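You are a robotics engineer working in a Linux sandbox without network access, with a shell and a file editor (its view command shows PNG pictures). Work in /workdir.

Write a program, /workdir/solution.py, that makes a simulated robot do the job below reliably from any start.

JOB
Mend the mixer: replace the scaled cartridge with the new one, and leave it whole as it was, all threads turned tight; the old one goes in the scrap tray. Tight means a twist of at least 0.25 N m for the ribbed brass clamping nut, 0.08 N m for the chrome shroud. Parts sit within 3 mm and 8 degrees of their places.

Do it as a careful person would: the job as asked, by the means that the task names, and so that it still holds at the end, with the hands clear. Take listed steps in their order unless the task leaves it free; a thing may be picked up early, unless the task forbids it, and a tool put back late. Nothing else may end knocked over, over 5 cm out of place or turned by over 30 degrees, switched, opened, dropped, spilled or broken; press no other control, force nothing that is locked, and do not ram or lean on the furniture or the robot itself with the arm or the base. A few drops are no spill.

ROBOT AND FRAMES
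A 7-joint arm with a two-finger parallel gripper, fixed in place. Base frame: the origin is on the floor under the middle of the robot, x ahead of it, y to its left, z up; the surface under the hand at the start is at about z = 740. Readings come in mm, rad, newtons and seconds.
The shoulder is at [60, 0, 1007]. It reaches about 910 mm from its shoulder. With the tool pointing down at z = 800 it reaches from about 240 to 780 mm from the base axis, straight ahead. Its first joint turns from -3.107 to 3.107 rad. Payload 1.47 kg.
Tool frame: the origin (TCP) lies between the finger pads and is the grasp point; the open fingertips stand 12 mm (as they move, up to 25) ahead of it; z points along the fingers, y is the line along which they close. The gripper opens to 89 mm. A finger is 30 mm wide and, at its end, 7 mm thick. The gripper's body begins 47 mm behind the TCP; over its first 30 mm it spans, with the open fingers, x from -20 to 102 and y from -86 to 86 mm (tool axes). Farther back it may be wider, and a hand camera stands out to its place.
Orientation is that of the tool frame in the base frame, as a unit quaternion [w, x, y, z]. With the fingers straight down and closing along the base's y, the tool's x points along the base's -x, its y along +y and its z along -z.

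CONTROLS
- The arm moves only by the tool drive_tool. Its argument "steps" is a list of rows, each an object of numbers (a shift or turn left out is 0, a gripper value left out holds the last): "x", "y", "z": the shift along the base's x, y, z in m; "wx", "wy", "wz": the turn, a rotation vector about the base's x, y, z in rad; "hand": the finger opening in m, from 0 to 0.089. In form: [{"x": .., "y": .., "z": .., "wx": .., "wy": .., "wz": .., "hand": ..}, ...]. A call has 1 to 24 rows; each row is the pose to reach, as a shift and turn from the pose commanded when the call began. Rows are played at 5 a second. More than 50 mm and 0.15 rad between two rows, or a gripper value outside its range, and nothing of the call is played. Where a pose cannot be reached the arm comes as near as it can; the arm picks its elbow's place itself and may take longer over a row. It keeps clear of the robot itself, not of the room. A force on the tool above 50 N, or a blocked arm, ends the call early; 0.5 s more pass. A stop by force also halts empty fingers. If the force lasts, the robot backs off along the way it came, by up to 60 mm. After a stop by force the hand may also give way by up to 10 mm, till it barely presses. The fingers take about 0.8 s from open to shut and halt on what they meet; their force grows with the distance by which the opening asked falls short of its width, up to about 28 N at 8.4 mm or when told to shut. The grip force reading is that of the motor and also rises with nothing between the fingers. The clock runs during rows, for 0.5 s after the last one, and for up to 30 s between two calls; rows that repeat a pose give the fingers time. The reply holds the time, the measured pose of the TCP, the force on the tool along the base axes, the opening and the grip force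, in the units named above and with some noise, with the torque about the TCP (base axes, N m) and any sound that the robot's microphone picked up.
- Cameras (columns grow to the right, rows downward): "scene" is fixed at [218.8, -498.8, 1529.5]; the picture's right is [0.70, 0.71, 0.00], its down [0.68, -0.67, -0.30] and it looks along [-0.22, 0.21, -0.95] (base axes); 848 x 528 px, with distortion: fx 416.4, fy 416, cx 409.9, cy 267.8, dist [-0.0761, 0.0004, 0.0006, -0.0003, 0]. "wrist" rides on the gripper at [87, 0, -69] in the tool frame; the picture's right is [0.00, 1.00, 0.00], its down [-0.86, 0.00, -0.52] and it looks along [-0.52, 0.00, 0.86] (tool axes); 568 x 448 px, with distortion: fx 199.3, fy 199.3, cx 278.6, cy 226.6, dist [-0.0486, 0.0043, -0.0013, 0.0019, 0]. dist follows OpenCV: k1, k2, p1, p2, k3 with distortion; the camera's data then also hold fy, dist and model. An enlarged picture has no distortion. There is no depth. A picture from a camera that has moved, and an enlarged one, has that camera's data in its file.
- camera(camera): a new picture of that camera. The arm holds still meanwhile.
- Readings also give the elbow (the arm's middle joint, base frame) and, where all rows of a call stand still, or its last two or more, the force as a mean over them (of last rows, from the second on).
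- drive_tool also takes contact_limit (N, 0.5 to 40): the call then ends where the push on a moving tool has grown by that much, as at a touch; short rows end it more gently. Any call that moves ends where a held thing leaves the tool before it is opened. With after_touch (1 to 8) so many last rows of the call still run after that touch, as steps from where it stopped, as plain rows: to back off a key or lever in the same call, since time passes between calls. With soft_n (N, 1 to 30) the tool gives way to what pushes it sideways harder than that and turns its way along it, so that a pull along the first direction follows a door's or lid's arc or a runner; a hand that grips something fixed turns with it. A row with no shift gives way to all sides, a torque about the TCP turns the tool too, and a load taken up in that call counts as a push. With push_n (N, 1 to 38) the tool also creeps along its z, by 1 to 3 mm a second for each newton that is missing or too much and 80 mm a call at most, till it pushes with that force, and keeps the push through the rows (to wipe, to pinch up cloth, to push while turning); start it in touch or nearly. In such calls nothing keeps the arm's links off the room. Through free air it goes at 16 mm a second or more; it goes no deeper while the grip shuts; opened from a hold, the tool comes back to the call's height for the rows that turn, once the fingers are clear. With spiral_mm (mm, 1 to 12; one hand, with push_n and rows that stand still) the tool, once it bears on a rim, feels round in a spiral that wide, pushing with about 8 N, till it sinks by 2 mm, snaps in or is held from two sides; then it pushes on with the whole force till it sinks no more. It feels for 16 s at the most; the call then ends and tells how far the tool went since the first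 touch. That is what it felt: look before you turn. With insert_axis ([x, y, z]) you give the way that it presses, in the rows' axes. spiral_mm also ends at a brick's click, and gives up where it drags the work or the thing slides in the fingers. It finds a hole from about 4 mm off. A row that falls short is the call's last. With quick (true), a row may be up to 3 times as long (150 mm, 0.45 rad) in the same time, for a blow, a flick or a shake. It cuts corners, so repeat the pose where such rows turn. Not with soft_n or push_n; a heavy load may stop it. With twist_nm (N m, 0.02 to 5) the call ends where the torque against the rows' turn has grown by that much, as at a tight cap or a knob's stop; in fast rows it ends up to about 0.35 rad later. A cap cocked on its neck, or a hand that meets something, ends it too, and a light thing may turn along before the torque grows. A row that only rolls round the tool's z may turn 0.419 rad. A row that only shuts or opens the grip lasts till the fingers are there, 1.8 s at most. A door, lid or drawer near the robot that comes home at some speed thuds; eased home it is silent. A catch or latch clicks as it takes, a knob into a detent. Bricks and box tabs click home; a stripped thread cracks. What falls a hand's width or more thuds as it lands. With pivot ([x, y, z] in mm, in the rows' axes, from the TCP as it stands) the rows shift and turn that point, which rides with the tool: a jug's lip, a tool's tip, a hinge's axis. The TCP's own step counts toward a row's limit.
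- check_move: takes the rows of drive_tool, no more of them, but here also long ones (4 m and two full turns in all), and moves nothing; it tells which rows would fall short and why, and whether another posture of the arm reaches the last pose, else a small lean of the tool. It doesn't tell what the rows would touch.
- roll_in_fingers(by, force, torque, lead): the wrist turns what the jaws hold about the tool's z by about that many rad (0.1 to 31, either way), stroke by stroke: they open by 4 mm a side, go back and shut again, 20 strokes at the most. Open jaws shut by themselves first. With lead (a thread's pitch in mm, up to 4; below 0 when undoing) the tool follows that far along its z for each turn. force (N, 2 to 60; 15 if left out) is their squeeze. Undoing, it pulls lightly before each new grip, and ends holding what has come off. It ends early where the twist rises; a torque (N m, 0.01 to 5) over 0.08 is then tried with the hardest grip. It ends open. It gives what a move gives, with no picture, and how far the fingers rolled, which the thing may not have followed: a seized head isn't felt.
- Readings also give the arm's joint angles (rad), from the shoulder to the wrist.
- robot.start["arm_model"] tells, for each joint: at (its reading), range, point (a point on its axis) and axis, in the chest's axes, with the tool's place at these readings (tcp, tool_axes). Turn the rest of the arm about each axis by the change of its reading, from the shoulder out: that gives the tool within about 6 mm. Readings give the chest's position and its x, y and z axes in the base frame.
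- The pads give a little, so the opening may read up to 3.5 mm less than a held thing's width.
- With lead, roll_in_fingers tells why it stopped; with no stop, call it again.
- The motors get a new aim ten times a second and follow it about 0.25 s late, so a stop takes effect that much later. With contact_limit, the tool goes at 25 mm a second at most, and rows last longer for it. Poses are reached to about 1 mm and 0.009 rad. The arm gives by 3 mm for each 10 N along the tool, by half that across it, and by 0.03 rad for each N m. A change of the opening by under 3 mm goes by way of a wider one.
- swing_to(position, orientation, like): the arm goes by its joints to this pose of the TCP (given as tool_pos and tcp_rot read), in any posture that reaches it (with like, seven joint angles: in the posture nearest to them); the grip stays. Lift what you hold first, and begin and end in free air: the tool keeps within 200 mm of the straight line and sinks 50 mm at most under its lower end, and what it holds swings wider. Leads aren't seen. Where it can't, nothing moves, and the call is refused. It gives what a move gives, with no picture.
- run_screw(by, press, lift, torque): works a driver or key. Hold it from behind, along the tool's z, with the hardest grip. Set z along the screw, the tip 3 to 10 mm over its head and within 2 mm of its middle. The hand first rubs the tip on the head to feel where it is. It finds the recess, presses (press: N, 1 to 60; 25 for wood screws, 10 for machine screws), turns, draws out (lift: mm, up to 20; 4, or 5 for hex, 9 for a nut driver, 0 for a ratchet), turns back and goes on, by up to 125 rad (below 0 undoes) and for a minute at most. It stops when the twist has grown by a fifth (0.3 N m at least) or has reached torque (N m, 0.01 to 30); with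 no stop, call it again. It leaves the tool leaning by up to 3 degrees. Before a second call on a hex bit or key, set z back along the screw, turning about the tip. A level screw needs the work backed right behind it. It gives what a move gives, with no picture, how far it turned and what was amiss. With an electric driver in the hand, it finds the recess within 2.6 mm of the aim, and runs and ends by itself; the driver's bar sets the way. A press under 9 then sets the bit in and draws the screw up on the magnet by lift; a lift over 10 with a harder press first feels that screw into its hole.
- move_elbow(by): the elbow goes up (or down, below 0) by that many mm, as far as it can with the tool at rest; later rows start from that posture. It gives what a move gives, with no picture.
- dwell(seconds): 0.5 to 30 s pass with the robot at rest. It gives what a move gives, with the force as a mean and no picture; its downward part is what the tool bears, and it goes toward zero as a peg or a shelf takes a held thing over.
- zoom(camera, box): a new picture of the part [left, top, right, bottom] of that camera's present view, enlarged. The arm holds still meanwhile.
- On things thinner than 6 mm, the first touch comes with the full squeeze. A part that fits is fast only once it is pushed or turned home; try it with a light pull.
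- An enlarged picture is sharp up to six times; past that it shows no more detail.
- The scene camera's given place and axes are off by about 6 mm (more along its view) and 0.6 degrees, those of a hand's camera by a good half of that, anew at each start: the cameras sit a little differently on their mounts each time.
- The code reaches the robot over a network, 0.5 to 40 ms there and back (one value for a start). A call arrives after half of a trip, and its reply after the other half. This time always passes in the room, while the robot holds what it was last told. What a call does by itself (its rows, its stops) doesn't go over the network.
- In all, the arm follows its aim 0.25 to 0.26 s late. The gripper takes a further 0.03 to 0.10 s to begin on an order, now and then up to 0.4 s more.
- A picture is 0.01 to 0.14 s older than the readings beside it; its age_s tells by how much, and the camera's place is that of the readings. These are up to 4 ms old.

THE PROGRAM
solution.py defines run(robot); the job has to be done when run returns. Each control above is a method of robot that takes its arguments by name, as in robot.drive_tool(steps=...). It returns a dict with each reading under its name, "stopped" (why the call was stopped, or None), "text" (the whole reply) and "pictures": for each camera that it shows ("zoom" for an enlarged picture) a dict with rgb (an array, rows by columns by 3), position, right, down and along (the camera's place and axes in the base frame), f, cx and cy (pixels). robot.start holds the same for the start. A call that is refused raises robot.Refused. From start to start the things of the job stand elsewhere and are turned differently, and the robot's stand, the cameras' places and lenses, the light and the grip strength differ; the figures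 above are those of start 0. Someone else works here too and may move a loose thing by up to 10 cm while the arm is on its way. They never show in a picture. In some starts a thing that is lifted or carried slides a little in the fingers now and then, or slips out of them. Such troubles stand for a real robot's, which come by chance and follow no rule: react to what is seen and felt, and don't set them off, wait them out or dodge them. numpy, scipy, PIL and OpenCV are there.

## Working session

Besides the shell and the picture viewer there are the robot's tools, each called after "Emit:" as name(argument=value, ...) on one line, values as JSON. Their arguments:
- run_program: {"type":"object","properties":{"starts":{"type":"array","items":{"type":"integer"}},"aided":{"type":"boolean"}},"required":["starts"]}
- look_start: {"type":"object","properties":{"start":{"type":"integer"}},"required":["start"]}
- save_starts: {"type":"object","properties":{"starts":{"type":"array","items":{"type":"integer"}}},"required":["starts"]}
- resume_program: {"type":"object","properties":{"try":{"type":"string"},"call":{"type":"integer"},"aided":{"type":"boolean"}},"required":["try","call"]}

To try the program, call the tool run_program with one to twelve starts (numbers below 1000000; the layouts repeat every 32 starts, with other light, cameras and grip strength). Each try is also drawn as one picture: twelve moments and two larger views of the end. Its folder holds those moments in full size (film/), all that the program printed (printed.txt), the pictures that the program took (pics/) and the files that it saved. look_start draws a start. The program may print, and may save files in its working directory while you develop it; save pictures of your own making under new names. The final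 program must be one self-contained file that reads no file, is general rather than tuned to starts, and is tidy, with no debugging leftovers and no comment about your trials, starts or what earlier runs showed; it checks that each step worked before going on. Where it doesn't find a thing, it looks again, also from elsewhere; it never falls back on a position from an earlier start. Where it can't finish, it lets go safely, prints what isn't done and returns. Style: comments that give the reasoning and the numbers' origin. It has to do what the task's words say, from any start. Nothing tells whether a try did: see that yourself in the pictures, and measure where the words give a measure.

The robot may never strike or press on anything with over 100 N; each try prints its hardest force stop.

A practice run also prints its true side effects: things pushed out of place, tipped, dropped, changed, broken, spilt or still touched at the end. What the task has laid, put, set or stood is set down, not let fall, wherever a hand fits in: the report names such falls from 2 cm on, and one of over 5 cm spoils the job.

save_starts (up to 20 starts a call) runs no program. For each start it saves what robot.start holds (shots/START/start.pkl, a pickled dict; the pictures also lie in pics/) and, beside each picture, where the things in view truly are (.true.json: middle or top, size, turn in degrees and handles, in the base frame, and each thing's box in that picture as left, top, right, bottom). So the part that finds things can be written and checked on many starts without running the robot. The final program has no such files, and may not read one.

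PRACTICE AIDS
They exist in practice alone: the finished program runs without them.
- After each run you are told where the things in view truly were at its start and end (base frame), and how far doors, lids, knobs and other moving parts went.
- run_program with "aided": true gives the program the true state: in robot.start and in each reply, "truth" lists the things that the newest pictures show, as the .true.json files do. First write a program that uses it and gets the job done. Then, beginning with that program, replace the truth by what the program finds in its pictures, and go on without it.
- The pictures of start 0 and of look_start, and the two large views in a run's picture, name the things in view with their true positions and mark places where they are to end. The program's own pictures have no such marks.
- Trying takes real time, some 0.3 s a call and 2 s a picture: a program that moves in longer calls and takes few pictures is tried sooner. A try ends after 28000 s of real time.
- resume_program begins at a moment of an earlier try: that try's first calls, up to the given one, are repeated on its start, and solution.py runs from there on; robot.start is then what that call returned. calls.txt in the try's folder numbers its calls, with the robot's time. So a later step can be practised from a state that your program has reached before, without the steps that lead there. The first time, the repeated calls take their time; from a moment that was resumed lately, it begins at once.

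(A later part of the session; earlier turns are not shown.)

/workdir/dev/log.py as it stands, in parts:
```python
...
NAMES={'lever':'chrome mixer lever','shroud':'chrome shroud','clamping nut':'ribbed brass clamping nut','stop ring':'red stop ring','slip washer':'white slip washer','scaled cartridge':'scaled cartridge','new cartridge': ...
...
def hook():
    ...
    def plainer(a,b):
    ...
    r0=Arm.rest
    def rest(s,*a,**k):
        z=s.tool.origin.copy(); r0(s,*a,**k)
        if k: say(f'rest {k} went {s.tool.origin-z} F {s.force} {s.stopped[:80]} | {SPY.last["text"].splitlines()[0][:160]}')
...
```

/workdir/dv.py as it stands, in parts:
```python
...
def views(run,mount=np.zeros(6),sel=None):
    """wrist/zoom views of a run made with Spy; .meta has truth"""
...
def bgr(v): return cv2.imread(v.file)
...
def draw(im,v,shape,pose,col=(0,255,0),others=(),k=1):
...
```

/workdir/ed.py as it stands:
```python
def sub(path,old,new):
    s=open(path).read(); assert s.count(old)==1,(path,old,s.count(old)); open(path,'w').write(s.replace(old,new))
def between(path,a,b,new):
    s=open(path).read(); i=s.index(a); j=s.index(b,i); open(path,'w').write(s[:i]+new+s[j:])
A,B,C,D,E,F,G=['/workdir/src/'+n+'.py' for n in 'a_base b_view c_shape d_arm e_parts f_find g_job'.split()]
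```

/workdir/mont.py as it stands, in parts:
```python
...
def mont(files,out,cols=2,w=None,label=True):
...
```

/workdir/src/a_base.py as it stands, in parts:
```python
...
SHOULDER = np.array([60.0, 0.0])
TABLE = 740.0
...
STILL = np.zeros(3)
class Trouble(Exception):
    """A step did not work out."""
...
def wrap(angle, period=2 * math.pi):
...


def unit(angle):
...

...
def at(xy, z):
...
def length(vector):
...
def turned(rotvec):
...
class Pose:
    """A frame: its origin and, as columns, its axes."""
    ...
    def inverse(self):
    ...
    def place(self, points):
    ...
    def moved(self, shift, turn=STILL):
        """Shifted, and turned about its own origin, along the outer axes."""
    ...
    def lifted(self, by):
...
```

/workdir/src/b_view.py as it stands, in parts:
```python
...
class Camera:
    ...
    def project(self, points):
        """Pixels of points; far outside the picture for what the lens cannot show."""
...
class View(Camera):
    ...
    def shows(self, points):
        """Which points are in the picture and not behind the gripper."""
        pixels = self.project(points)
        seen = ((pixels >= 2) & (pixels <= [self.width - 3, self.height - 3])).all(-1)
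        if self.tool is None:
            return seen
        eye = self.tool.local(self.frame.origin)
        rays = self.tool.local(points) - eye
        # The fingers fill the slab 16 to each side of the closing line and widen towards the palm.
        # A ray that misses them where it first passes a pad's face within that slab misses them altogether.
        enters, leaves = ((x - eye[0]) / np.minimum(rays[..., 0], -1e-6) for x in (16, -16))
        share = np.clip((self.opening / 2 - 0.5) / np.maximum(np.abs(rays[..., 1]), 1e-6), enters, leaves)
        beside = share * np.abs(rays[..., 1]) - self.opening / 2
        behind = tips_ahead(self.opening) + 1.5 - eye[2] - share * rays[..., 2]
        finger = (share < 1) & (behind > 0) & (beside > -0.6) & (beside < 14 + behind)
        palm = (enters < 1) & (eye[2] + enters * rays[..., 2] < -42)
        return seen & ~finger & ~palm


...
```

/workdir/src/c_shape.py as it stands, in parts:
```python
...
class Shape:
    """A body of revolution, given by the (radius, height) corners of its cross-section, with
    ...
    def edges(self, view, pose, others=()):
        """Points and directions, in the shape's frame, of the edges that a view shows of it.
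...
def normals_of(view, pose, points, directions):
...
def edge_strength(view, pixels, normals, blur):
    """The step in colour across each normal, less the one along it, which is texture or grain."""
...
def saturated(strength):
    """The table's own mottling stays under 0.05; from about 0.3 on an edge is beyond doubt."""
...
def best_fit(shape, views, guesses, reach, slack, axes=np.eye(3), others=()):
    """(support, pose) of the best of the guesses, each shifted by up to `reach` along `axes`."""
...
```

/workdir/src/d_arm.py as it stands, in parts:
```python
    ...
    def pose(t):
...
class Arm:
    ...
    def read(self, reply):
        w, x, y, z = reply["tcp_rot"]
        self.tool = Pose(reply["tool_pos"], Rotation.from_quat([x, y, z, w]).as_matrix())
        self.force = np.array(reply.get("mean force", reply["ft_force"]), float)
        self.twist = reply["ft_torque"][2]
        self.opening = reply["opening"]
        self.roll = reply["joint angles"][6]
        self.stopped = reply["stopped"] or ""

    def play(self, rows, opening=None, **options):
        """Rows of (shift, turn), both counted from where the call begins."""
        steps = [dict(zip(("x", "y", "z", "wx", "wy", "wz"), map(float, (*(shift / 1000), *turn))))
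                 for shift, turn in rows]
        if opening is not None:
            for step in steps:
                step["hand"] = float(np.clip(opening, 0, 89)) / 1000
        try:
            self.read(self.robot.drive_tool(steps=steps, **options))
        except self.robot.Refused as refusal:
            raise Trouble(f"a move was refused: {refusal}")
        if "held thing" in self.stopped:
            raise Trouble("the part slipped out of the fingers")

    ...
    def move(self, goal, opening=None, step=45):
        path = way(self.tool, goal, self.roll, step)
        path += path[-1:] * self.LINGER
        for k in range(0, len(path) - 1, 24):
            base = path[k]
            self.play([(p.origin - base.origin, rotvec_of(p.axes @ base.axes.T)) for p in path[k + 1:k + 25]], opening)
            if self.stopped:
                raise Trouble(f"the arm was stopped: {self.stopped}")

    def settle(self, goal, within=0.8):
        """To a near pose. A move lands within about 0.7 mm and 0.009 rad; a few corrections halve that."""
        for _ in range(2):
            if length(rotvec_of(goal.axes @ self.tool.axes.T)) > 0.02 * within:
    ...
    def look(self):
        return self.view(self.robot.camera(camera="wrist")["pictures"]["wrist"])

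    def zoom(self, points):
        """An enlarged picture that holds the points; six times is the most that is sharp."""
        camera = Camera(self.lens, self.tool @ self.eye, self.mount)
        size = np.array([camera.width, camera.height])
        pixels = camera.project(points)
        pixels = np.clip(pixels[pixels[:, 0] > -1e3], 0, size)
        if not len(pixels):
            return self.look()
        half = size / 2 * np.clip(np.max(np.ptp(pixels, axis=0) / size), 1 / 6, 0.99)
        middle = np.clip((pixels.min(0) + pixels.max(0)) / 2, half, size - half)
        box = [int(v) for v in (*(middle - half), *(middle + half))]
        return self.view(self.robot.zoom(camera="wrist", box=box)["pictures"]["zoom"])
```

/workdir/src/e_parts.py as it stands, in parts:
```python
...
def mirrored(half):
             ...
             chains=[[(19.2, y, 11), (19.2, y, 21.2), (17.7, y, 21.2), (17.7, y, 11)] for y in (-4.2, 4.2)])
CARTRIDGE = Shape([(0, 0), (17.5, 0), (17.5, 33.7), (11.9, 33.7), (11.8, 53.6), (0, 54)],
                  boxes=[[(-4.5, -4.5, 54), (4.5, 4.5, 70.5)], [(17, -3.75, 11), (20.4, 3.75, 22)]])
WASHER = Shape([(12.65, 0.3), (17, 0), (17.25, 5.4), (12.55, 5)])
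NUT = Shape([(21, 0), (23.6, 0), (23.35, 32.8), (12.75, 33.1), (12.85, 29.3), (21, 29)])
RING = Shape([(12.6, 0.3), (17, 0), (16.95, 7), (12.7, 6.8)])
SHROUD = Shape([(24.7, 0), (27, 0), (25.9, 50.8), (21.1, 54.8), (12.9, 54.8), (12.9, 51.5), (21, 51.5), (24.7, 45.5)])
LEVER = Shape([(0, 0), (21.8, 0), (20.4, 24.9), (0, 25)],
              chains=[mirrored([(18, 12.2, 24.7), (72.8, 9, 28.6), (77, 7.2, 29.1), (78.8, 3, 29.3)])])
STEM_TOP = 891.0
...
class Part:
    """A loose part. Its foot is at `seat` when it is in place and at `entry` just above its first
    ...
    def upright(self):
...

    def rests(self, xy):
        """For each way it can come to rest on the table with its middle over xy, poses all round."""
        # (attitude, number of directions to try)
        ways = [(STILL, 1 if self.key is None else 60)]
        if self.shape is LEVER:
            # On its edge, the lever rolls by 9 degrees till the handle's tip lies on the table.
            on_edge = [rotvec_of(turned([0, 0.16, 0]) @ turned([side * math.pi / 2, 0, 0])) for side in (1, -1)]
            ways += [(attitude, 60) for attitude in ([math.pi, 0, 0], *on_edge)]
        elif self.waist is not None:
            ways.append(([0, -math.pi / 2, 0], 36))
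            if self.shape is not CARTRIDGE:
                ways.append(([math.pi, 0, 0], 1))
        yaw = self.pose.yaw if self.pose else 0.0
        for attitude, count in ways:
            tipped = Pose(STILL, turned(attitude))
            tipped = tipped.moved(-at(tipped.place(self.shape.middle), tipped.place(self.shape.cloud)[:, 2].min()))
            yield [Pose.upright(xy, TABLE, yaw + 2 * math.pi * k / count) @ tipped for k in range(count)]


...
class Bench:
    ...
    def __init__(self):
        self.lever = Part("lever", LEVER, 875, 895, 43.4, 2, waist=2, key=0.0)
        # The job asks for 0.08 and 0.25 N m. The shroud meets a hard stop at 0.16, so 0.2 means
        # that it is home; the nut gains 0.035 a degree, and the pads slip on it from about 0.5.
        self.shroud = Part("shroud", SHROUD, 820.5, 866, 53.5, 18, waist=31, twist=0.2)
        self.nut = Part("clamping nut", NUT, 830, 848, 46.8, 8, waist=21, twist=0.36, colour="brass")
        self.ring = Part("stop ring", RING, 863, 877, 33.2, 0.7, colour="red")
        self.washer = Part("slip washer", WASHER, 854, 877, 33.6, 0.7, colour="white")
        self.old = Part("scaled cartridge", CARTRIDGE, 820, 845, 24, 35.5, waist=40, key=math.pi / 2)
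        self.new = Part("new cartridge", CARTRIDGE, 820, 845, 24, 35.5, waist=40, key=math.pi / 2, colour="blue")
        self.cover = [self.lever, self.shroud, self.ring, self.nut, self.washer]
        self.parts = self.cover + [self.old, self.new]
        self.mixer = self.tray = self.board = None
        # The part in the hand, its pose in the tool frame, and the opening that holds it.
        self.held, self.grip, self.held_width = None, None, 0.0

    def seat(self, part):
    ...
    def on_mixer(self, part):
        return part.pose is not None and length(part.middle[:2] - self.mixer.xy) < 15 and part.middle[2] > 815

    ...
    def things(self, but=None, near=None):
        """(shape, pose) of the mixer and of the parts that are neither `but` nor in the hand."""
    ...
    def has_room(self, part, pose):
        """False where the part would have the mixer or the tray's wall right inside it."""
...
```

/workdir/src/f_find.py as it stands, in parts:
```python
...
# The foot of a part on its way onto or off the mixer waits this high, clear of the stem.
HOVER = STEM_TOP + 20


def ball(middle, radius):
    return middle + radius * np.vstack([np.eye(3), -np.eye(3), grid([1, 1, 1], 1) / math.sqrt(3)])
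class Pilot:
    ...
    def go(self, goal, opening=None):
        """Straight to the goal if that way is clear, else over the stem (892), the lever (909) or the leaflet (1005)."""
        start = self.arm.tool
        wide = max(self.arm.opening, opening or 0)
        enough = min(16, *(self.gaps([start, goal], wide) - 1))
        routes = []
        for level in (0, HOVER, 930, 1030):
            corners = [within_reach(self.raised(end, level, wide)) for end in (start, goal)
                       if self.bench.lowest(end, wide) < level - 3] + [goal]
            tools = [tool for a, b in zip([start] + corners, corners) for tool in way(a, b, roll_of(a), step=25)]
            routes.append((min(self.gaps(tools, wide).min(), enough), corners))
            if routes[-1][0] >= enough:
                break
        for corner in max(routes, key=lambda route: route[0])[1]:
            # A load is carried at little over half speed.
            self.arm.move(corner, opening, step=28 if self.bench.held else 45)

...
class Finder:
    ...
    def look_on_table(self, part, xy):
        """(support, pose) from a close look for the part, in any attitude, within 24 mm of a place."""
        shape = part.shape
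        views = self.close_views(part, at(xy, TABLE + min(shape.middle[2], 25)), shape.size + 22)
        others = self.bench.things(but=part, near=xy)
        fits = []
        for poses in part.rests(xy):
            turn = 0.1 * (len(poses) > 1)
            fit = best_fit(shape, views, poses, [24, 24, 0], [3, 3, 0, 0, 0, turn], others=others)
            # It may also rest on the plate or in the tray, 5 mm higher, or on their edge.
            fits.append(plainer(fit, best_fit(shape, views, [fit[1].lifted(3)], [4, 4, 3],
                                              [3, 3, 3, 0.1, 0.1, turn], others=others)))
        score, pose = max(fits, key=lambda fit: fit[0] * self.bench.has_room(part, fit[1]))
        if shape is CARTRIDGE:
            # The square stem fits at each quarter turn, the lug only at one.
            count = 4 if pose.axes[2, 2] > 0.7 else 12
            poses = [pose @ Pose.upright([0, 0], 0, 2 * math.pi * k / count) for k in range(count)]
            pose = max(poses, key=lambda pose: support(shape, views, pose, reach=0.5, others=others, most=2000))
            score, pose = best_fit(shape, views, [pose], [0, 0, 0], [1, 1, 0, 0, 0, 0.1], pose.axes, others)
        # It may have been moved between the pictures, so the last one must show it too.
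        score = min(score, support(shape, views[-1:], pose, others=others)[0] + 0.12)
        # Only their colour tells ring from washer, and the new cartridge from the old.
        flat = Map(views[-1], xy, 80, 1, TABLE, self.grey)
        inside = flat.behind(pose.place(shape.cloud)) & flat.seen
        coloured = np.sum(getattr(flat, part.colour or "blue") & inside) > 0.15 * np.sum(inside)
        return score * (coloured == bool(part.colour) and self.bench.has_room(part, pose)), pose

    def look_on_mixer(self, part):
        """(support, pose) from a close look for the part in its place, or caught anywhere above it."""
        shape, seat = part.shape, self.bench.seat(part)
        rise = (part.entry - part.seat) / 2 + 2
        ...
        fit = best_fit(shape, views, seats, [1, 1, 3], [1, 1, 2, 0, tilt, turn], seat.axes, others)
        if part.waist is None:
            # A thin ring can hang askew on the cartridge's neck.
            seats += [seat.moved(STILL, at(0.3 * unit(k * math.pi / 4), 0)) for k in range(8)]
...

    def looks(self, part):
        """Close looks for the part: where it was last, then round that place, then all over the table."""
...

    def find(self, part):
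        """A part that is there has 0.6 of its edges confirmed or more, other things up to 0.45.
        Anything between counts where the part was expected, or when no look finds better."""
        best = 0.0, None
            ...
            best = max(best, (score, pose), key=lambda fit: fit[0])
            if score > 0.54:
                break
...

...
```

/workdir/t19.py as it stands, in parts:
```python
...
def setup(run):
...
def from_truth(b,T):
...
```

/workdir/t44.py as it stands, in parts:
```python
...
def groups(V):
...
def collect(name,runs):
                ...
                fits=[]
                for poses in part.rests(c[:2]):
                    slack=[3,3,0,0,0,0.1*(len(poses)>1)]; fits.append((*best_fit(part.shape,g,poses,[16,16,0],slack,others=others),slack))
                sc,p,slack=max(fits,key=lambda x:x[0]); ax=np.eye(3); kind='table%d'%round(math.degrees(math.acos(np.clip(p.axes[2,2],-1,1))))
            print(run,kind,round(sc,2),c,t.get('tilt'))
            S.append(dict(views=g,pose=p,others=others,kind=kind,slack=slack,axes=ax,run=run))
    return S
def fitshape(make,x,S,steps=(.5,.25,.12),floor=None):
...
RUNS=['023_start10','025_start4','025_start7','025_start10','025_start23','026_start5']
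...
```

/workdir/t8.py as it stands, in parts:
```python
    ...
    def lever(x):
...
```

```bash
cd /workdir && cat > t45.py <<'E'
from t44 import *
w=sys.argv[1]
if w=='shroud':
    S=collect('shroud',RUNS)
    def sh(x): return Shape([(x[0],0),(x[1],0),(x[2],x[3]),(x[4],x[5]),(x[6],x[5]),(x[6],x[7]),(x[8],x[7]),(23.5,x[9])])
    fitshape(sh,[24.8,26.9,25.4,51,21,54.7,13,52.3,21.2,42.3],S,(.25,.12),floor=ground)
if w=='lever':
    S=collect('lever',RUNS)
    def sh(x): return Shape([(0,0),(x[0],0),(x[1],x[2]),(0,x[2]+.1)],chains=[mirrored([(18,x[3],x[4]),(x[5],x[6],x[7]),(x[8],x[9],x[7]+.5),(x[10],3,x[7]+.7)])])
    fitshape(sh,[21.8,20.4,24.9,12.2,24.7,72.8,9,28.6,77,7.2,78.8],S,floor=ground)
if w=='nut':
    S=collect('clamping nut',RUNS)
    def sh(x): return Shape([(21,0),(x[0],0),(x[1],x[2]),(x[3],x[4]),(x[5],x[6]),(21,29)])
    fitshape(sh,[23.6,23.35,32.8,12.75,33.1,12.85,29.3],S,floor=ground)
if w=='cart':
    S=collect('new cartridge',RUNS)
    def sh(x): return Shape([(0,0),(x[0],0),(x[0],x[1]),(x[2],x[1]),(x[2],x[3]),(0,x[3]+.3)],boxes=[[(-x[4],-x[4],54),(x[4],x[4],x[5])],[(17,-x[6],x[7]),(x[8],x[6],x[9])]])
    fitshape(sh,[17.5,33.7,11.85,53.6,4.5,70.5,3.75,11,20.4,22],S,(.25,.12),floor=ground)
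E
(OMP_NUM_THREADS=1 python3 t45.py shroud > v/s.txt; OMP_NUM_THREADS=1 python3 t45.py nut > v/n.txt) & OMP_NUM_THREADS=1 python3 t45.py lever > v/l.txt; wait; tail -n 40 v/s.txt v/n.txt v/l.txt
```

```text
==> v/s.txt <==
025_start4 table0 0.73 [ 166. -520.  767.] 0
025_start4 mixer 0.63 [ 329. -541.  847.] 0
025_start7 table0 0.75 [485. 390. 767.] 0
025_start7 mixer 0.7 [615. 250. 847.] 0
025_start10 table0 0.74 [625.  90. 767.] 0
025_start10 mixer 0.7 [615. 250. 847.] 0
025_start23 table0 0.74 [ 463. -110.  767.] 0
025_start23 mixer 0.69 [ 682. -188.  847.] 0
026_start5 table180 0.8 [395.  90. 767.] 180
0.25 [24.8, 27.15, 25.65, 51.0, 21.0, 54.7, 13.0, 52.3, 21.45, 42.55] 0.757
0.12 [24.8, 27.15, 25.65, 51.0, 21.0, 54.7, 13.0, 52.3, 21.45, 42.55] 0.757
025_start4 table0 [0.71] [ 165.44 -519.45  740.  ]
025_start4 mixer [0.72] [ 328.82 -540.88  820.23]
025_start7 table0 [0.79] [485.3  390.46 740.  ]
025_start7 mixer [0.73] [615.01 250.1  819.71]
025_start10 table0 [0.78] [625.05  89.99 740.  ]
025_start10 mixer [0.73] [614.82 250.25 819.76]
025_start23 table0 [0.77] [ 463.35 -110.52  740.  ]
025_start23 mixer [0.72] [ 682.17 -187.52  819.79]
026_start5 table180 [0.8] [395.09  90.08 794.7 ]

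==> v/n.txt <==
023_start10 table180 0.8 [461. 317. 756.] 180
025_start4 table0 0.83 [ 165. -379.  756.] 0
025_start4 mixer 0.78 [ 329. -541.  846.] 0
025_start7 table0 0.85 [367. 210. 756.] 0
025_start7 mixer 0.77 [615. 250. 846.] 0
025_start10 mixer 0.76 [615. 250. 850.] 0
025_start10 table0 0.84 [425. 149. 756.] 0
025_start10 mixer 0.79 [615. 250. 846.] 0
025_start23 table0 0.84 [492.   2. 756.] 0
025_start23 mixer 0.79 [ 682. -188.  846.] 0
026_start5 table0 0.85 [385. 444. 756.] 0
026_start5 mixer 0.72 [565. 450. 846.] 0
0.5 [24.1, 23.35, 32.8, 12.75, 33.1, 12.85, 29.3] 0.813
0.25 [23.85, 23.1, 33.05, 12.75, 33.1, 12.6, 29.8] 0.85
0.12 [23.97, 23.22, 32.93, 12.63, 32.86, 12.6, 29.8] 0.855
023_start10 table180 [0.83] [461.24 317.2  772.93]
025_start4 table0 [0.84] [ 165.01 -378.26  740.  ]
025_start4 mixer [0.88] [ 328.89 -540.88  830.2 ]
025_start7 table0 [0.92] [366.72 209.7  740.  ]
025_start7 mixer [0.84] [614.94 249.89 830.41]
025_start10 mixer [0.83] [614.98 250.07 833.61]
025_start10 table0 [0.92] [424.73 148.95 740.  ]
025_start10 mixer [0.85] [614.98 250.33 829.97]
025_start23 table0 [0.92] [491.44   1.92 740.  ]
025_start23 mixer [0.86] [ 681.93 -187.67  829.94]
026_start5 table0 [0.86] [385.75 443.77 740.  ]
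026_start5 mixer [0.74] [564.94 450.22 830.46]

==> v/l.txt <==
023_start10 table90 0.36 [471. 265. 756.] 0
025_start4 table90 0.42 [ 239. -432.  756.] 0
025_start4 mixer 0.67 [ 350. -520.  891.] 3
025_start7 table90 0.35 [450. 275. 756.] 0
025_start7 mixer 0.65 [615. 279. 891.] 3
025_start10 table0 0.35 [450. 277. 756.] 0
025_start10 mixer 0.65 [616. 279. 891.] 3
025_start23 table90 0.33 [581. -53. 756.] 0
025_start23 mixer 0.64 [ 703. -167.  891.] 3
026_start5 table90 0.45 [467. 427. 772.] 90
026_start5 table90 0.52 [477. 408. 757.] 90
026_start5 table0 0.43 [415. 474. 756.] 0
026_start5 mixer 0.72 [565. 479. 891.] 3
0.5 [21.3, 20.4, 24.9, 12.2, 24.7, 73.3, 9.0, 28.6, 77.0, 6.7, 78.8] 0.504
0.25 [21.05, 20.4, 24.9, 12.2, 24.7, 73.3, 9.0, 28.6, 77.0, 6.7, 78.8] 0.504
0.12 [21.17, 20.4, 24.66, 12.68, 24.34, 73.3, 9.0, 28.36, 77.0, 6.7, 78.92] 0.514
023_start10 table90 [0.38] [470.27 244.78 761.17]
025_start4 table90 [0.46] [ 212.3  -434.18  761.17]
025_start4 mixer [0.66] [ 328.12 -540.54  874.54]
025_start7 table90 [0.36] [456.08 245.99 761.17]
025_start7 mixer [0.67] [615.78 250.54 876.69]
025_start10 table0 [0.4] [466.47 257.05 740.  ]
025_start10 mixer [0.63] [615.91 250.92 876.39]
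025_start23 table90 [0.36] [573.3  -71.9  761.17]
025_start23 mixer [0.66] [ 683.29 -187.57  876.13]
026_start5 table90 [0.47] [464.34 452.01 761.17]
026_start5 table90 [0.55] [483.69 430.84 761.17]
026_start5 table0 [0.45] [430.51 456.12 740.  ]
026_start5 mixer [0.69] [564.71 449.85 875.42]
```

```bash
cd /workdir && python3 - <<'E'
from ed import *
sub('t44.py',"for poses in part.rests(c[:2]):","for poses in part.rests(c[:2]+(28.6*unit(math.radians(t['yaw'])) if name=='lever' and t['tilt']==0 else 0)):")
sub('t44.py',"            print(run,kind,round(sc,2),c,t.get('tilt'))\n","            print(run,kind,round(sc,2),c,t.get('tilt'))\n            if sc<0.5: continue\n")
sub(E,"SHROUD = Shape([(24.7, 0), (27, 0), (25.9, 50.8), (21.1, 54.8), (12.9, 54.8), (12.9, 51.5), (21, 51.5), (24.7, 45.5)])",
 "SHROUD = Shape([(24.8, 0), (27, 0), (25.5, 51), (21, 54.7), (13, 54.7), (13, 52.3), (21.3, 52.3), (23.5, 42.5)])")
sub(E,"NUT = Shape([(21, 0), (23.6, 0), (23.35, 32.8), (12.75, 33.1), (12.85, 29.3), (21, 29)])","NUT = Shape([(21, 0), (23.9, 0), (23.2, 32.9), (12.65, 32.9), (12.65, 29.8), (21, 29)])")
sub(E,'Part("shroud", SHROUD, 820.5,','Part("shroud", SHROUD, 820,')
E
OMP_NUM_THREADS=1 python3 t45.py cart > v/n.txt & OMP_NUM_THREADS=1 python3 t45.py lever > v/l.txt; wait; tail -n 40 v/n.txt v/l.txt
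```

```text
==> v/n.txt <==
025_start4 table0 0.79 [ 377. -585.  776.] 0
025_start4 mixer 0.76 [ 328. -541.  856.] 0
025_start7 table0 0.77 [725. 274. 776.] 0
025_start7 mixer 0.74 [614. 250. 856.] 0
025_start10 table0 0.8 [521. 117. 776.] 0
025_start10 mixer 0.74 [614. 250. 856.] 0
025_start23 table0 0.77 [ 745. -278.  776.] 0
025_start23 table0 0.77 [ 490. -394.  776.] 0
025_start23 mixer 0.74 [ 682. -186.  856.] 0
026_start5 table0 0.73 [452. 400. 776.] 0
026_start5 table90 0.6 [520. 321. 756.] 90
026_start5 table90 0.57 [456.  30. 756.] 90
026_start5 table0 0.7 [558.  69. 776.] 0
026_start5 table90 0.56 [302. 489. 757.] 90
026_start5 table0 0.74 [557.  71. 776.] 0
026_start5 mixer 0.74 [563. 451. 856.] 0
0.25 [17.25, 33.45, 11.85, 53.6, 4.5, 71.0, 4.0, 10.25, 20.4, 21.5] 0.71
0.12 [17.37, 33.45, 11.73, 53.48, 4.62, 70.76, 4.0, 10.25, 20.4, 21.26] 0.723
025_start4 table0 [0.81] [ 377.99 -585.93  740.  ]
025_start4 mixer [0.76] [ 328.76 -541.47  820.95]
025_start7 table0 [0.78] [724.34 275.44 740.  ]
025_start7 mixer [0.75] [615.29 249.59 820.89]
025_start10 table0 [0.81] [522.21 118.13 740.  ]
025_start10 mixer [0.76] [615.37 249.98 820.21]
025_start23 table0 [0.79] [ 746.2  -278.47  740.  ]
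025_start23 table0 [0.78] [ 490.53 -394.76  740.  ]
025_start23 mixer [0.75] [ 682.7  -187.08  820.15]
026_start5 table0 [0.73] [451.35 399.55 740.  ]
026_start5 table90 [0.63] [496.96 347.74 757.37]
026_start5 table90 [0.61] [457.82  -5.71 757.37]
026_start5 table0 [0.69] [556.58  69.59 740.  ]
026_start5 table90 [0.6] [331.59 470.06 757.37]
026_start5 table0 [0.75] [556.69  69.76 740.  ]
026_start5 mixer [0.75] [564.76 450.79 820.75]

==> v/l.txt <==
023_start10 table0 0.63 [471. 265. 756.] 0
025_start4 table0 0.68 [ 239. -432.  756.] 0
025_start4 mixer 0.67 [ 350. -520.  891.] 3
025_start7 table0 0.66 [450. 275. 756.] 0
025_start7 mixer 0.65 [615. 279. 891.] 3
025_start10 table0 0.69 [450. 277. 756.] 0
025_start10 mixer 0.65 [616. 279. 891.] 3
025_start23 table0 0.71 [581. -53. 756.] 0
025_start23 mixer 0.64 [ 703. -167.  891.] 3
026_start5 table90 0.45 [467. 427. 772.] 90
026_start5 table90 0.52 [477. 408. 757.] 90
026_start5 table0 0.68 [415. 474. 756.] 0
026_start5 mixer 0.72 [565. 479. 891.] 3
0.5 [21.8, 19.9, 25.4, 12.7, 23.7, 73.3, 9.0, 28.6, 77.0, 7.2, 78.3] 0.656
0.25 [21.3, 19.9, 24.65, 12.7, 23.7, 73.3, 9.0, 28.6, 77.0, 7.2, 78.3] 0.661
0.12 [21.42, 19.9, 24.17, 12.7, 23.1, 73.18, 9.0, 28.72, 77.24, 7.2, 78.42] 0.68
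023_start10 table0 [0.7] [479.5  237.12 740.  ]
025_start4 table0 [0.74] [ 212.4 -443.8  740. ]
025_start4 mixer [0.62] [ 327.67 -540.71  875.38]
025_start7 table0 [0.71] [465.96 250.4  740.  ]
025_start7 mixer [0.68] [615.28 250.9  877.54]
025_start10 table0 [0.75] [465.76 252.02 740.  ]
025_start10 mixer [0.62] [615.97 250.19 877.16]
025_start23 table0 [0.79] [576.9  -82.07 740.  ]
025_start23 mixer [0.67] [ 682.98 -187.24  876.71]
026_start5 table90 [0.57] [483.35 431.39 761.42]
026_start5 table0 [0.73] [433.86 451.95 740.  ]
026_start5 mixer [0.74] [564.81 449.89 876.78]
```

```bash
cd /workdir && cat > t46.py <<'E'
from t19 import *
run='026_start5'; b,f,mount=setup(run)
V=views(run,mount,sel=lambda i,fn,m:'zoom' in fn and m['n'] in (*range(637,642),*range(105,110),*range(657,664)))
for v in V: print(v.meta['n'],v.meta['tag'],v.file[-14:],v.tool.origin)
from_truth(b,V[2].truth); others=b.things(but=b.lever,near=np.array([479,441]))
sc,p=max((best_fit(LEVER,V[2:4],poses,[16,16,0],[3,3,0,0,0,.1],others=others) for poses in b.lever.rests(np.array([479,441.]))),key=lambda x:x[0])
sc,p=best_fit(LEVER,V[2:4],[p],[1,1,1],[3,3,3,.1,.1,.1],others=others); print(sc,p.origin,p.axes)
ims=[bgr(v) for v in V]
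for k in (2,3): ims[k]=draw(ims[k],V[k],LEVER,p,others=others)
mont(ims,'v/a.png',3,w=640)
E
python3 t46.py
```

```text
106 look_on_table lever s/129_zoom.png [461.3 429.9 888.9]
109 look_on_table lever s/132_zoom.png [463.6 430.4 951.5]
639 look_on_table lever s/688_zoom.png [452.  443.7 889.6]
641 look_on_table lever s/690_zoom.png [454.  443.  889.8]
659 look_on_table lever s/709_zoom.png [434.6 450.5 859.8]
663 look_on_table lever s/713_zoom.png [432.1 450.8 860.4]
0.6561054877053992 [479.67 439.31 760.14] [[ 0.41  0.06 -0.91]
 [-0.91 -0.1  -0.41]
 [-0.11  0.99  0.01]]
```

View /workdir/v/a.png

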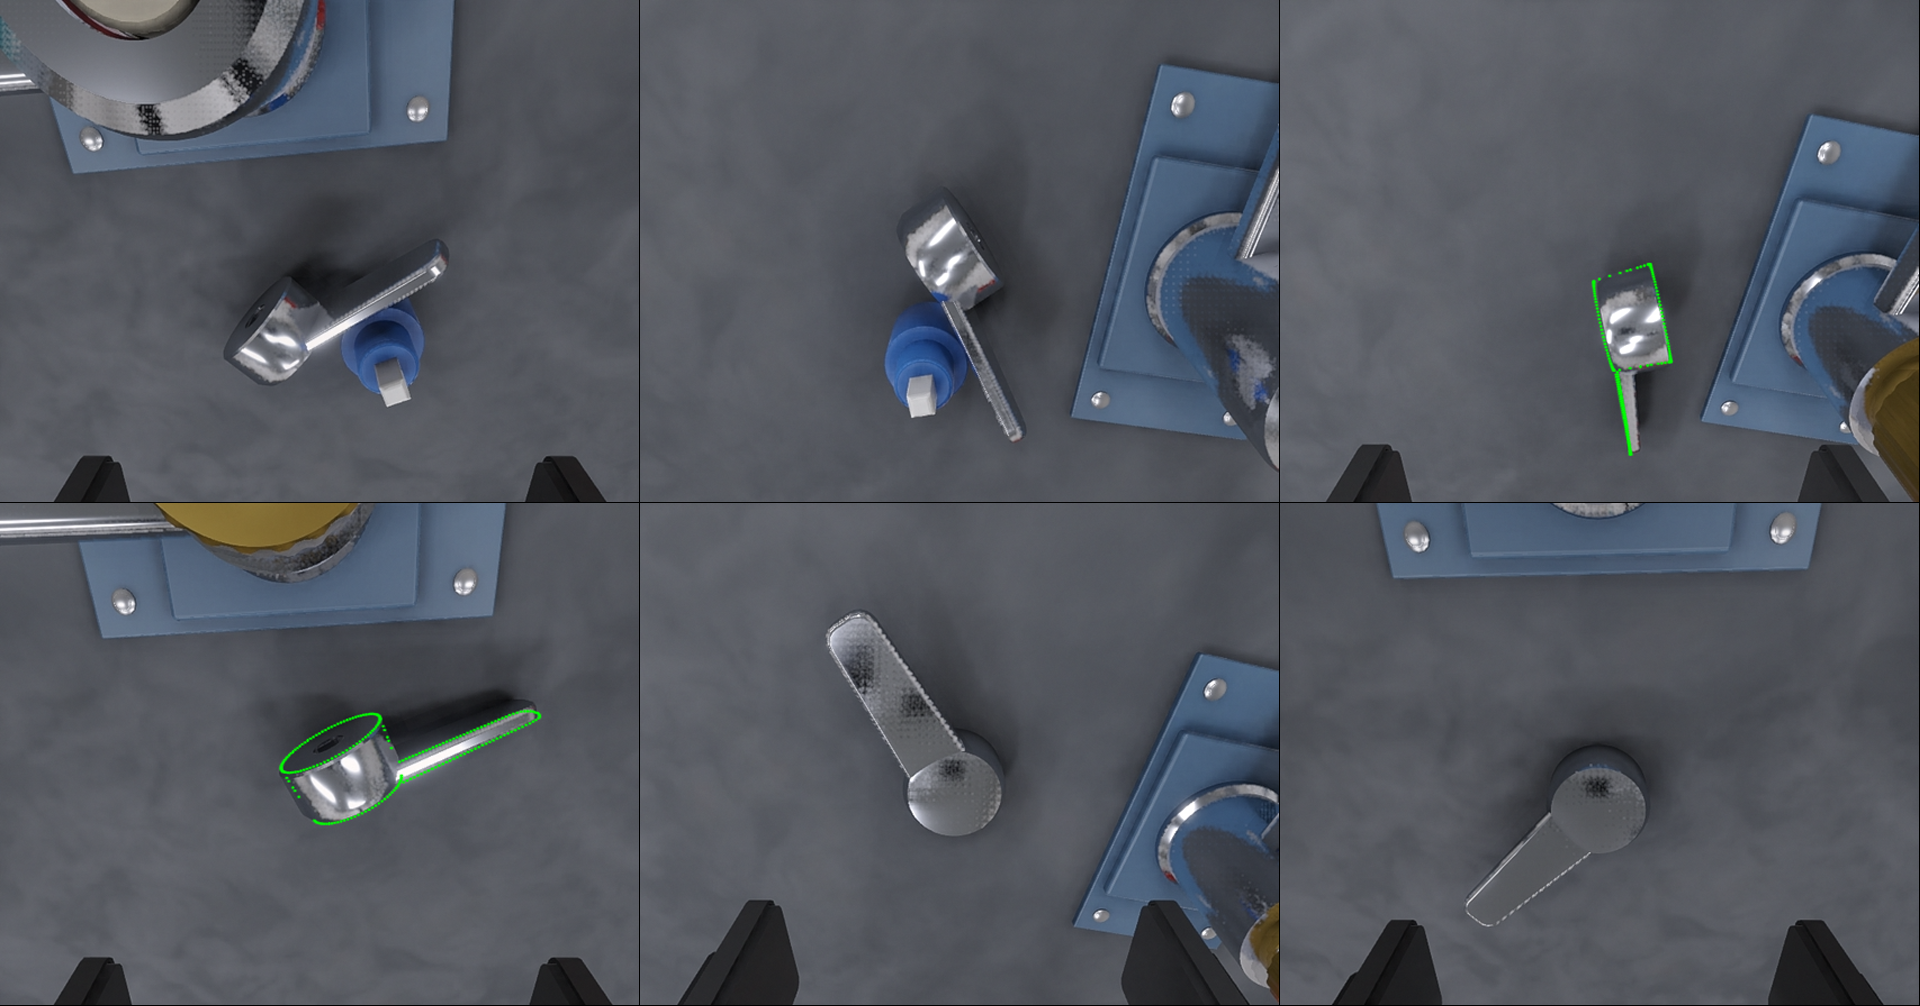

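```bash
cd /workdir && python3 - <<'E'
from ed import *
sub(E,"CARTRIDGE = Shape([(0, 0), (17.5, 0), (17.5, 33.7), (11.9, 33.7), (11.8, 53.6), (0, 54)],\n                  boxes=[[(-4.5, -4.5, 54), (4.5, 4.5, 70.5)], [(17, -3.75, 11), (20.4, 3.75, 22)]])",
      "CARTRIDGE = Shape([(0, 0), (17.4, 0), (17.4, 33.6), (11.8, 33.6), (11.8, 53.6), (0, 54)],\n                  boxes=[[(-4.6, -4.6, 54), (4.6, 4.6, 70.8)], [(17, -4, 10.4), (20.4, 4, 21.5)]])")
# mask
sub(B,"finger = (share < 1) & (behind > 0) & (beside > -0.6) & (beside < 14 + behind)",
      "finger = (share < 1) & (behind > 0) & (beside > np.minimum(-0.6, 2 - behind / 8)) & (beside < 14 + behind)")
# arm
sub(D,'''        self.roll = reply["joint angles"][6]
        self.stopped = reply["stopped"] or ""
''','''        self.swivel, self.roll = reply["joint angles"][2], reply["joint angles"][6]
        self.stopped = reply["stopped"] or ""

    def call(self, control, **arguments):
        try:
            return getattr(self.robot, control)(**arguments)
        except self.robot.Refused as refusal:
            raise Trouble(f"{control} was refused: {refusal}")

    def act(self, control, **arguments):
        self.read(self.call(control, **arguments))
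        if "held thing" in self.stopped:
            raise Trouble("the part slipped out of the fingers")
''')
between(D,"        try:\n            self.read(self.robot.drive_tool(","    def rest(",'''        self.act("drive_tool", steps=steps, **options)

    def raise_elbow(self):
        """Each roll of the hand swivels the elbow a little to one side. Left so, it would sink
        over the table, and the reach and the last joint's angle would differ from the model's."""
        if abs(self.swivel) > 0.45:
            self.act("move_elbow", by=300)

''')
sub(D,'''                raise Trouble(f"the arm was stopped: {self.stopped}")
''','''                raise Trouble(f"the arm was stopped: {self.stopped}")
        # A row that falls short ends a call without a stop.
        if length(goal.origin - self.tool.origin) > 20:
            raise Trouble("the arm fell short")
''')
sub(D,'self.robot.camera(camera="wrist")','self.call("camera", camera="wrist")')
sub(D,'self.robot.zoom(camera="wrist", box=box)','self.call("zoom", camera="wrist", box=box)')
sub(F,'''            # A load is carried at little over half speed.
''','''            self.arm.raise_elbow()
            # A load is carried at little over half speed.
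''')
# leaning search
sub(E,'''    def rests(self, xy):''','''    def askew(self, pose):
        """The pose tipped about the part's middle, by 14 and 29 degrees to eight sides."""
        middle = Pose(pose.place(self.shape.middle))
        return [Pose(middle.origin, turned(at(angle * unit(k * math.pi / 4), 0))) @ middle.inverse() @ pose
                for angle in (0.25, 0.5) for k in range(8)]

    def grounded(self, pose):
        return pose.lifted(TABLE - pose.place(self.shape.cloud)[:, 2].min())

    def rests(self, xy):''')
sub(E,'''            tipped = Pose(STILL, turned(attitude))
            tipped = tipped.moved(-at(tipped.place(self.shape.middle), tipped.place(self.shape.cloud)[:, 2].min()))
            yield [Pose.upright(xy, TABLE, yaw + 2 * math.pi * k / count) @ tipped for k in range(count)]
''','''            tipped = self.grounded(Pose(STILL, turned(attitude)) @ Pose(-self.shape.middle))
            yield [Pose.upright(xy, 0, yaw + 2 * math.pi * k / count) @ tipped for k in range(count)]
''')
E
grep -n "def look_on_table" -A 48 src/f_find.py | head -5
```

```text
231:    def look_on_table(self, part, xy):
232-        """(support, pose) from a close look for the part, in any attitude, within 24 mm of a place."""
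233-        shape = part.shape
234-        views = self.close_views(part, at(xy, TABLE + min(shape.middle[2], 25)), shape.size + 22)
235-        others = self.bench.things(but=part, near=xy)
```

```bash
cd /workdir && python3 - <<'E'
from ed import *
sub(F,'''        score, pose = max(fits, key=lambda fit: fit[0] * self.bench.has_room(part, fit[1]))
        if shape is CARTRIDGE:
''','''        fits.sort(key=lambda fit: -fit[0] * self.bench.has_room(part, fit[1]))
        if 0.2 < fits[0][0] < SURE:
            # It may lean on something.
            poses = [part.grounded(pose) for _, rest in fits[:2] for pose in part.askew(rest)]
            fits[0] = plainer(fits[0], best_fit(shape, views, poses, [12, 12, 0], [3, 3, 3, 0.1, 0.1, 0.1], others=others))
        score, pose = fits[0]
        if shape is CARTRIDGE:
''')
between(F,'''        if part.waist is None:
            # A thin ring can hang askew''','''    def looks(self''','''        free = [3, 3, 3, 0.1, 0.1, turn]
        fit = plainer(fit, best_fit(shape, views, [pose.lifted(rise) for pose in seats], [6, 6, rise], free, others=others))
        if fit[0] < SURE:
            # It may hang askew on the cartridge's neck or stem.
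            rise = (STEM_TOP - part.seat) / 2
            fit = plainer(fit, best_fit(shape, views, part.askew(seat.lifted(rise)), [12, 12, rise], free, others=others))
        return fit

''')
sub(F,'''HOVER = STEM_TOP + 20
''','''HOVER = STEM_TOP + 20
# A part that is there has 0.6 of its edges confirmed or more, other things up to about 0.45.
SURE = 0.56
''')
sub(F,'''        """A part that is there has 0.6 of its edges confirmed or more, other things up to 0.45.
        Anything between counts where the part was expected, or when no look finds better."""''','''        """A doubtful sighting counts where the part was expected, or when no look finds better."""''')
sub(F,"if score > 0.54:","if score > SURE:")
sub(E,"length(part.middle[:2] - self.mixer.xy) < 15 and","length(part.middle[:2] - self.mixer.xy) < 25 and")
E
cat > t47.py <<'E'
from t44 import *
run=sys.argv[1]; b,f,mount=setup(run)
V=views(run,mount,sel=lambda i,fn,m:'zoom' in fn and m['tag'].startswith('look_on'))
seen=[]
for g in groups(V):
    kind,name=g[0].meta['tag'].split(' ',1); part=next(p for p in b.parts if p.name==name); xy=g[-1].tool.xy
    t=g[-1].truth.get(NAMES[name]); c=np.array(t['centre'],float) if t else np.zeros(3)
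    if len(sys.argv)>2 and name not in sys.argv[2:]: continue
    if length(xy-SHOULDER)>690 and length(xy-c[:2])>100: continue
    if sum(n==name and length(xy-p)<8 for n,p in seen)>=1: continue
    seen.append((name,xy)); from_truth(b,g[-1].truth)
    for q in b.parts:
        tq=g[-1].truth.get(NAMES[q.name])
        if tq and tq.get('tilt',0)>5: q.pose=None
    f.close_views=lambda *a:g; t0=time.time()
    s,p=f.look_on_table(part,xy) if 'table' in kind else f.look_on_mixer(part)
    mid={'lever':[28.6,0,16],'scaled cartridge':[1.5,0,35.5],'new cartridge':[1.5,0,35.5]}.get(name,part.shape.middle)
    print(g[-1].meta['n'],kind[8:],name,f'{s:.2f} tilt {math.degrees(math.acos(np.clip(p.axes[2,2],-1,1))):.0f} true {t and t.get("tilt")} err',(p.place(np.array(mid,float))-c).round(1),f'{time.time()-t0:.0f}s',flush=True)
E
OMP_NUM_THREADS=1 python3 t47.py 026_start1 lever shroud > v/n.txt & OMP_NUM_THREADS=1 python3 t47.py 026_start5 > v/l.txt; wait; tail -n 40 v/n.txt v/l.txt
```

```text
==> v/n.txt <==
43 table lever 0.33 tilt 90 true 12 err [16.1  1.7  2.1] 34s
57 table lever 0.49 tilt 92 true 12 err [48.7 -0.8  5.2] 31s
74 table lever 0.60 tilt 100 true 12 err [39.1  1.9 11.7] 28s
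91 table lever 0.33 tilt 115 true 12 err [ 9.4 13.8 13.4] 17s
115 table lever 0.56 tilt 90 true 12 err [159.9 -53.8   2.1] 31s
159 table shroud 0.16 tilt 90 true 32 err [ -91.2   18.8 -113. ] 12s
175 table shroud 0.02 tilt 90 true 32 err [  46.2   63.6 -113. ] 15s
211 table shroud 0.39 tilt 92 true 32 err [ -53.3   38.4 -106.2] 19s
235 table shroud 0.16 tilt 91 true 32 err [-120.7   65.5 -113.5] 7s

==> v/l.txt <==
38 table lever 0.48 tilt 90 true 90 err [ 170.8 -176.   -14.9] 19s
54 table lever 0.41 tilt 90 true 90 err [41.7 13.9 -7.6] 31s
70 table lever 0.52 tilt 89 true 90 err [ -1.5  -3.8 -14.3] 32s
109 table lever 0.52 tilt 90 true 90 err [  0.8  -1.5 -14.9] 34s
147 table shroud 0.80 tilt 180 true 180 err [0.1 0.1 0.4] 6s
256 table clamping nut 0.86 tilt 0 true 0 err [ 0.8 -0.2  0.5] 6s
288 table scaled cartridge 0.69 tilt 0 true 0 err [-0.3 -0.7 -0.2] 12s
296 table new cartridge 0.73 tilt 0 true 0 err [ 0.7  0.3 -0.5] 20s
318 table new cartridge 0.73 tilt 90 true 90 err [0.6 0.7 0.5] 19s
341 table new cartridge 0.67 tilt 90 true 90 err [ 0.6 -0.3  0.2] 18s
365 table new cartridge 0.68 tilt 0 true 0 err [ 0.4 -0.5 -0.5] 10s
393 table new cartridge 0.23 tilt 90 true 90 err [ 33.4 -14.1  -1. ] 12s
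407 table new cartridge 0.69 tilt 90 true 90 err [ 0.9  1.7 -0.8] 19s
450 mixer new cartridge 0.73 tilt 0 true 0 err [ 0.2 -0.3  0.1] 5s
455 table slip washer 0.97 tilt 0 true 0 err [ 0.3 -0.4  0.7] 1s
488 mixer slip washer 0.83 tilt 0 true 0 err [-0.2 -0.   0.7] 1s
543 mixer clamping nut 0.76 tilt 0 true 0 err [0.  0.3 1.1] 1s
547 table stop ring 0.89 tilt 0 true 0 err [-0.7 -0.3  0.5] 1s
568 mixer stop ring 0.75 tilt 0 true 0 err [-0.2  0.1  0.9] 2s
578 table shroud 0.70 tilt 180 true 180 err [-0.3 -0.5  0.4] 4s
636 table shroud 0.41 tilt 105 true 180 err [ 57.4 289.8   2.7] 16s
663 table lever 0.68 tilt 0 true 0 err [0.3 0.2 0. ] 13s
687 mixer lever 0.72 tilt 0 true 3 err [ 0.5 -0.6 -0.1] 5s
```

```bash
cd /workdir && cat > t48.py <<'E'
from t44 import *
import pickle
ims=[]
for run,ns in (('026_start1',(57,74,115,245)),('026_start5',(38,54,109,641,636))):
  b,f,mount=setup(run)
  V=views(run,mount,sel=lambda i,fn,m:'zoom' in fn and m['tag'].startswith('look_on'))
  for g in groups(V):
    if g[-1].meta['n'] not in ns: continue
    kind,name=g[0].meta['tag'].split(' ',1); xy=g[-1].tool.xy
    if 'mixer' in kind: name='shroud'
    part=next(p for p in b.parts if p.name==name); from_truth(b,g[-1].truth)
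    for q in b.parts:
        tq=g[-1].truth.get(NAMES[q.name])
        if tq and tq.get('tilt',0)>5: q.pose=None
    f.close_views=lambda *a:g
    s,p=f.look_on_table(part,xy) if 'table' in kind else f.look_on_mixer(part)
    others=b.things(but=part,near=xy); o=[]
    for v in g:
        P,D=part.shape.edges(v,p,others); n=normals_of(v,p,P,D); st=saturated(edge_strength(v,v.project(p.place(P)),n,1.0))
        a=np.arctan2(n[:,1],n[:,0]); w=1/(np.exp(-(wrap(a[:,None]-a,math.pi)/0.3)**2).sum(1)+10)
        hub=np.hypot(P[:,0],P[:,1])<27.5
        o.append(f'all {st.mean():.2f} bal {(st*w).sum()/w.sum():.2f} hub {st[hub].mean():.2f} n {len(P)}')
        ims.append(draw(bgr(v),v,part.shape,p,others=others))
    print(run,g[-1].meta['n'],name,round(s,2),p.place(part.shape.middle),round(math.degrees(p.tilt)),' | '.join(o),flush=True)
mont(ims,'v/a.png',6,w=320)
E
python3 t48.py
```

```text
026_start1 57 lever 0.49 [398.94 535.28 764.92] 88 all 0.43 bal 0.34 hub 0.46 n 225 | all 0.56 bal 0.45 hub 0.50 n 225
026_start1 74 lever 0.6 [392.36 539.81 775.3 ] 80 all 0.64 bal 0.48 hub 0.56 n 233 | all 0.57 bal 0.35 hub 0.49 n 238
026_start1 115 lever 0.56 [554.06 446.67 761.69] 90 all 0.66 bal 0.54 hub 0.48 n 201 | all 0.48 bal 0.33 hub 0.29 n 216
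026_start1 245 shroud 0.19 [471.69 470.19 844.22] 0 all 0.24 bal 0.24 hub 0.24 n 272 | all 0.13 bal 0.12 hub 0.13 n 270
026_start5 38 lever 0.48 [659.83 233.32 761.69] 90 all 0.38 bal 0.31 hub 0.35 n 237 | all 0.59 bal 0.43 hub 0.59 n 234
026_start5 54 lever 0.41 [507.98 469.14 768.88] 90 all 0.20 bal 0.21 hub 0.23 n 121 | all 0.54 bal 0.31 hub 0.33 n 182
026_start5 109 lever 0.52 [449.57 447.12 761.69] 90 all 0.47 bal 0.44 hub 0.62 n 230 | all 0.58 bal 0.47 hub 0.55 n 227
026_start5 636 shroud 0.41 [453.42 379.8  769.68] 75 all 0.52 bal 0.30 hub 0.52 n 273 | all 0.29 bal 0.26 hub 0.29 n 182
026_start5 641 lever 0.66 [466.68 432.94 761.69] 90 all 0.64 bal 0.50 hub 0.47 n 178 | all 0.67 bal 0.54 hub 0.55 n 225
```

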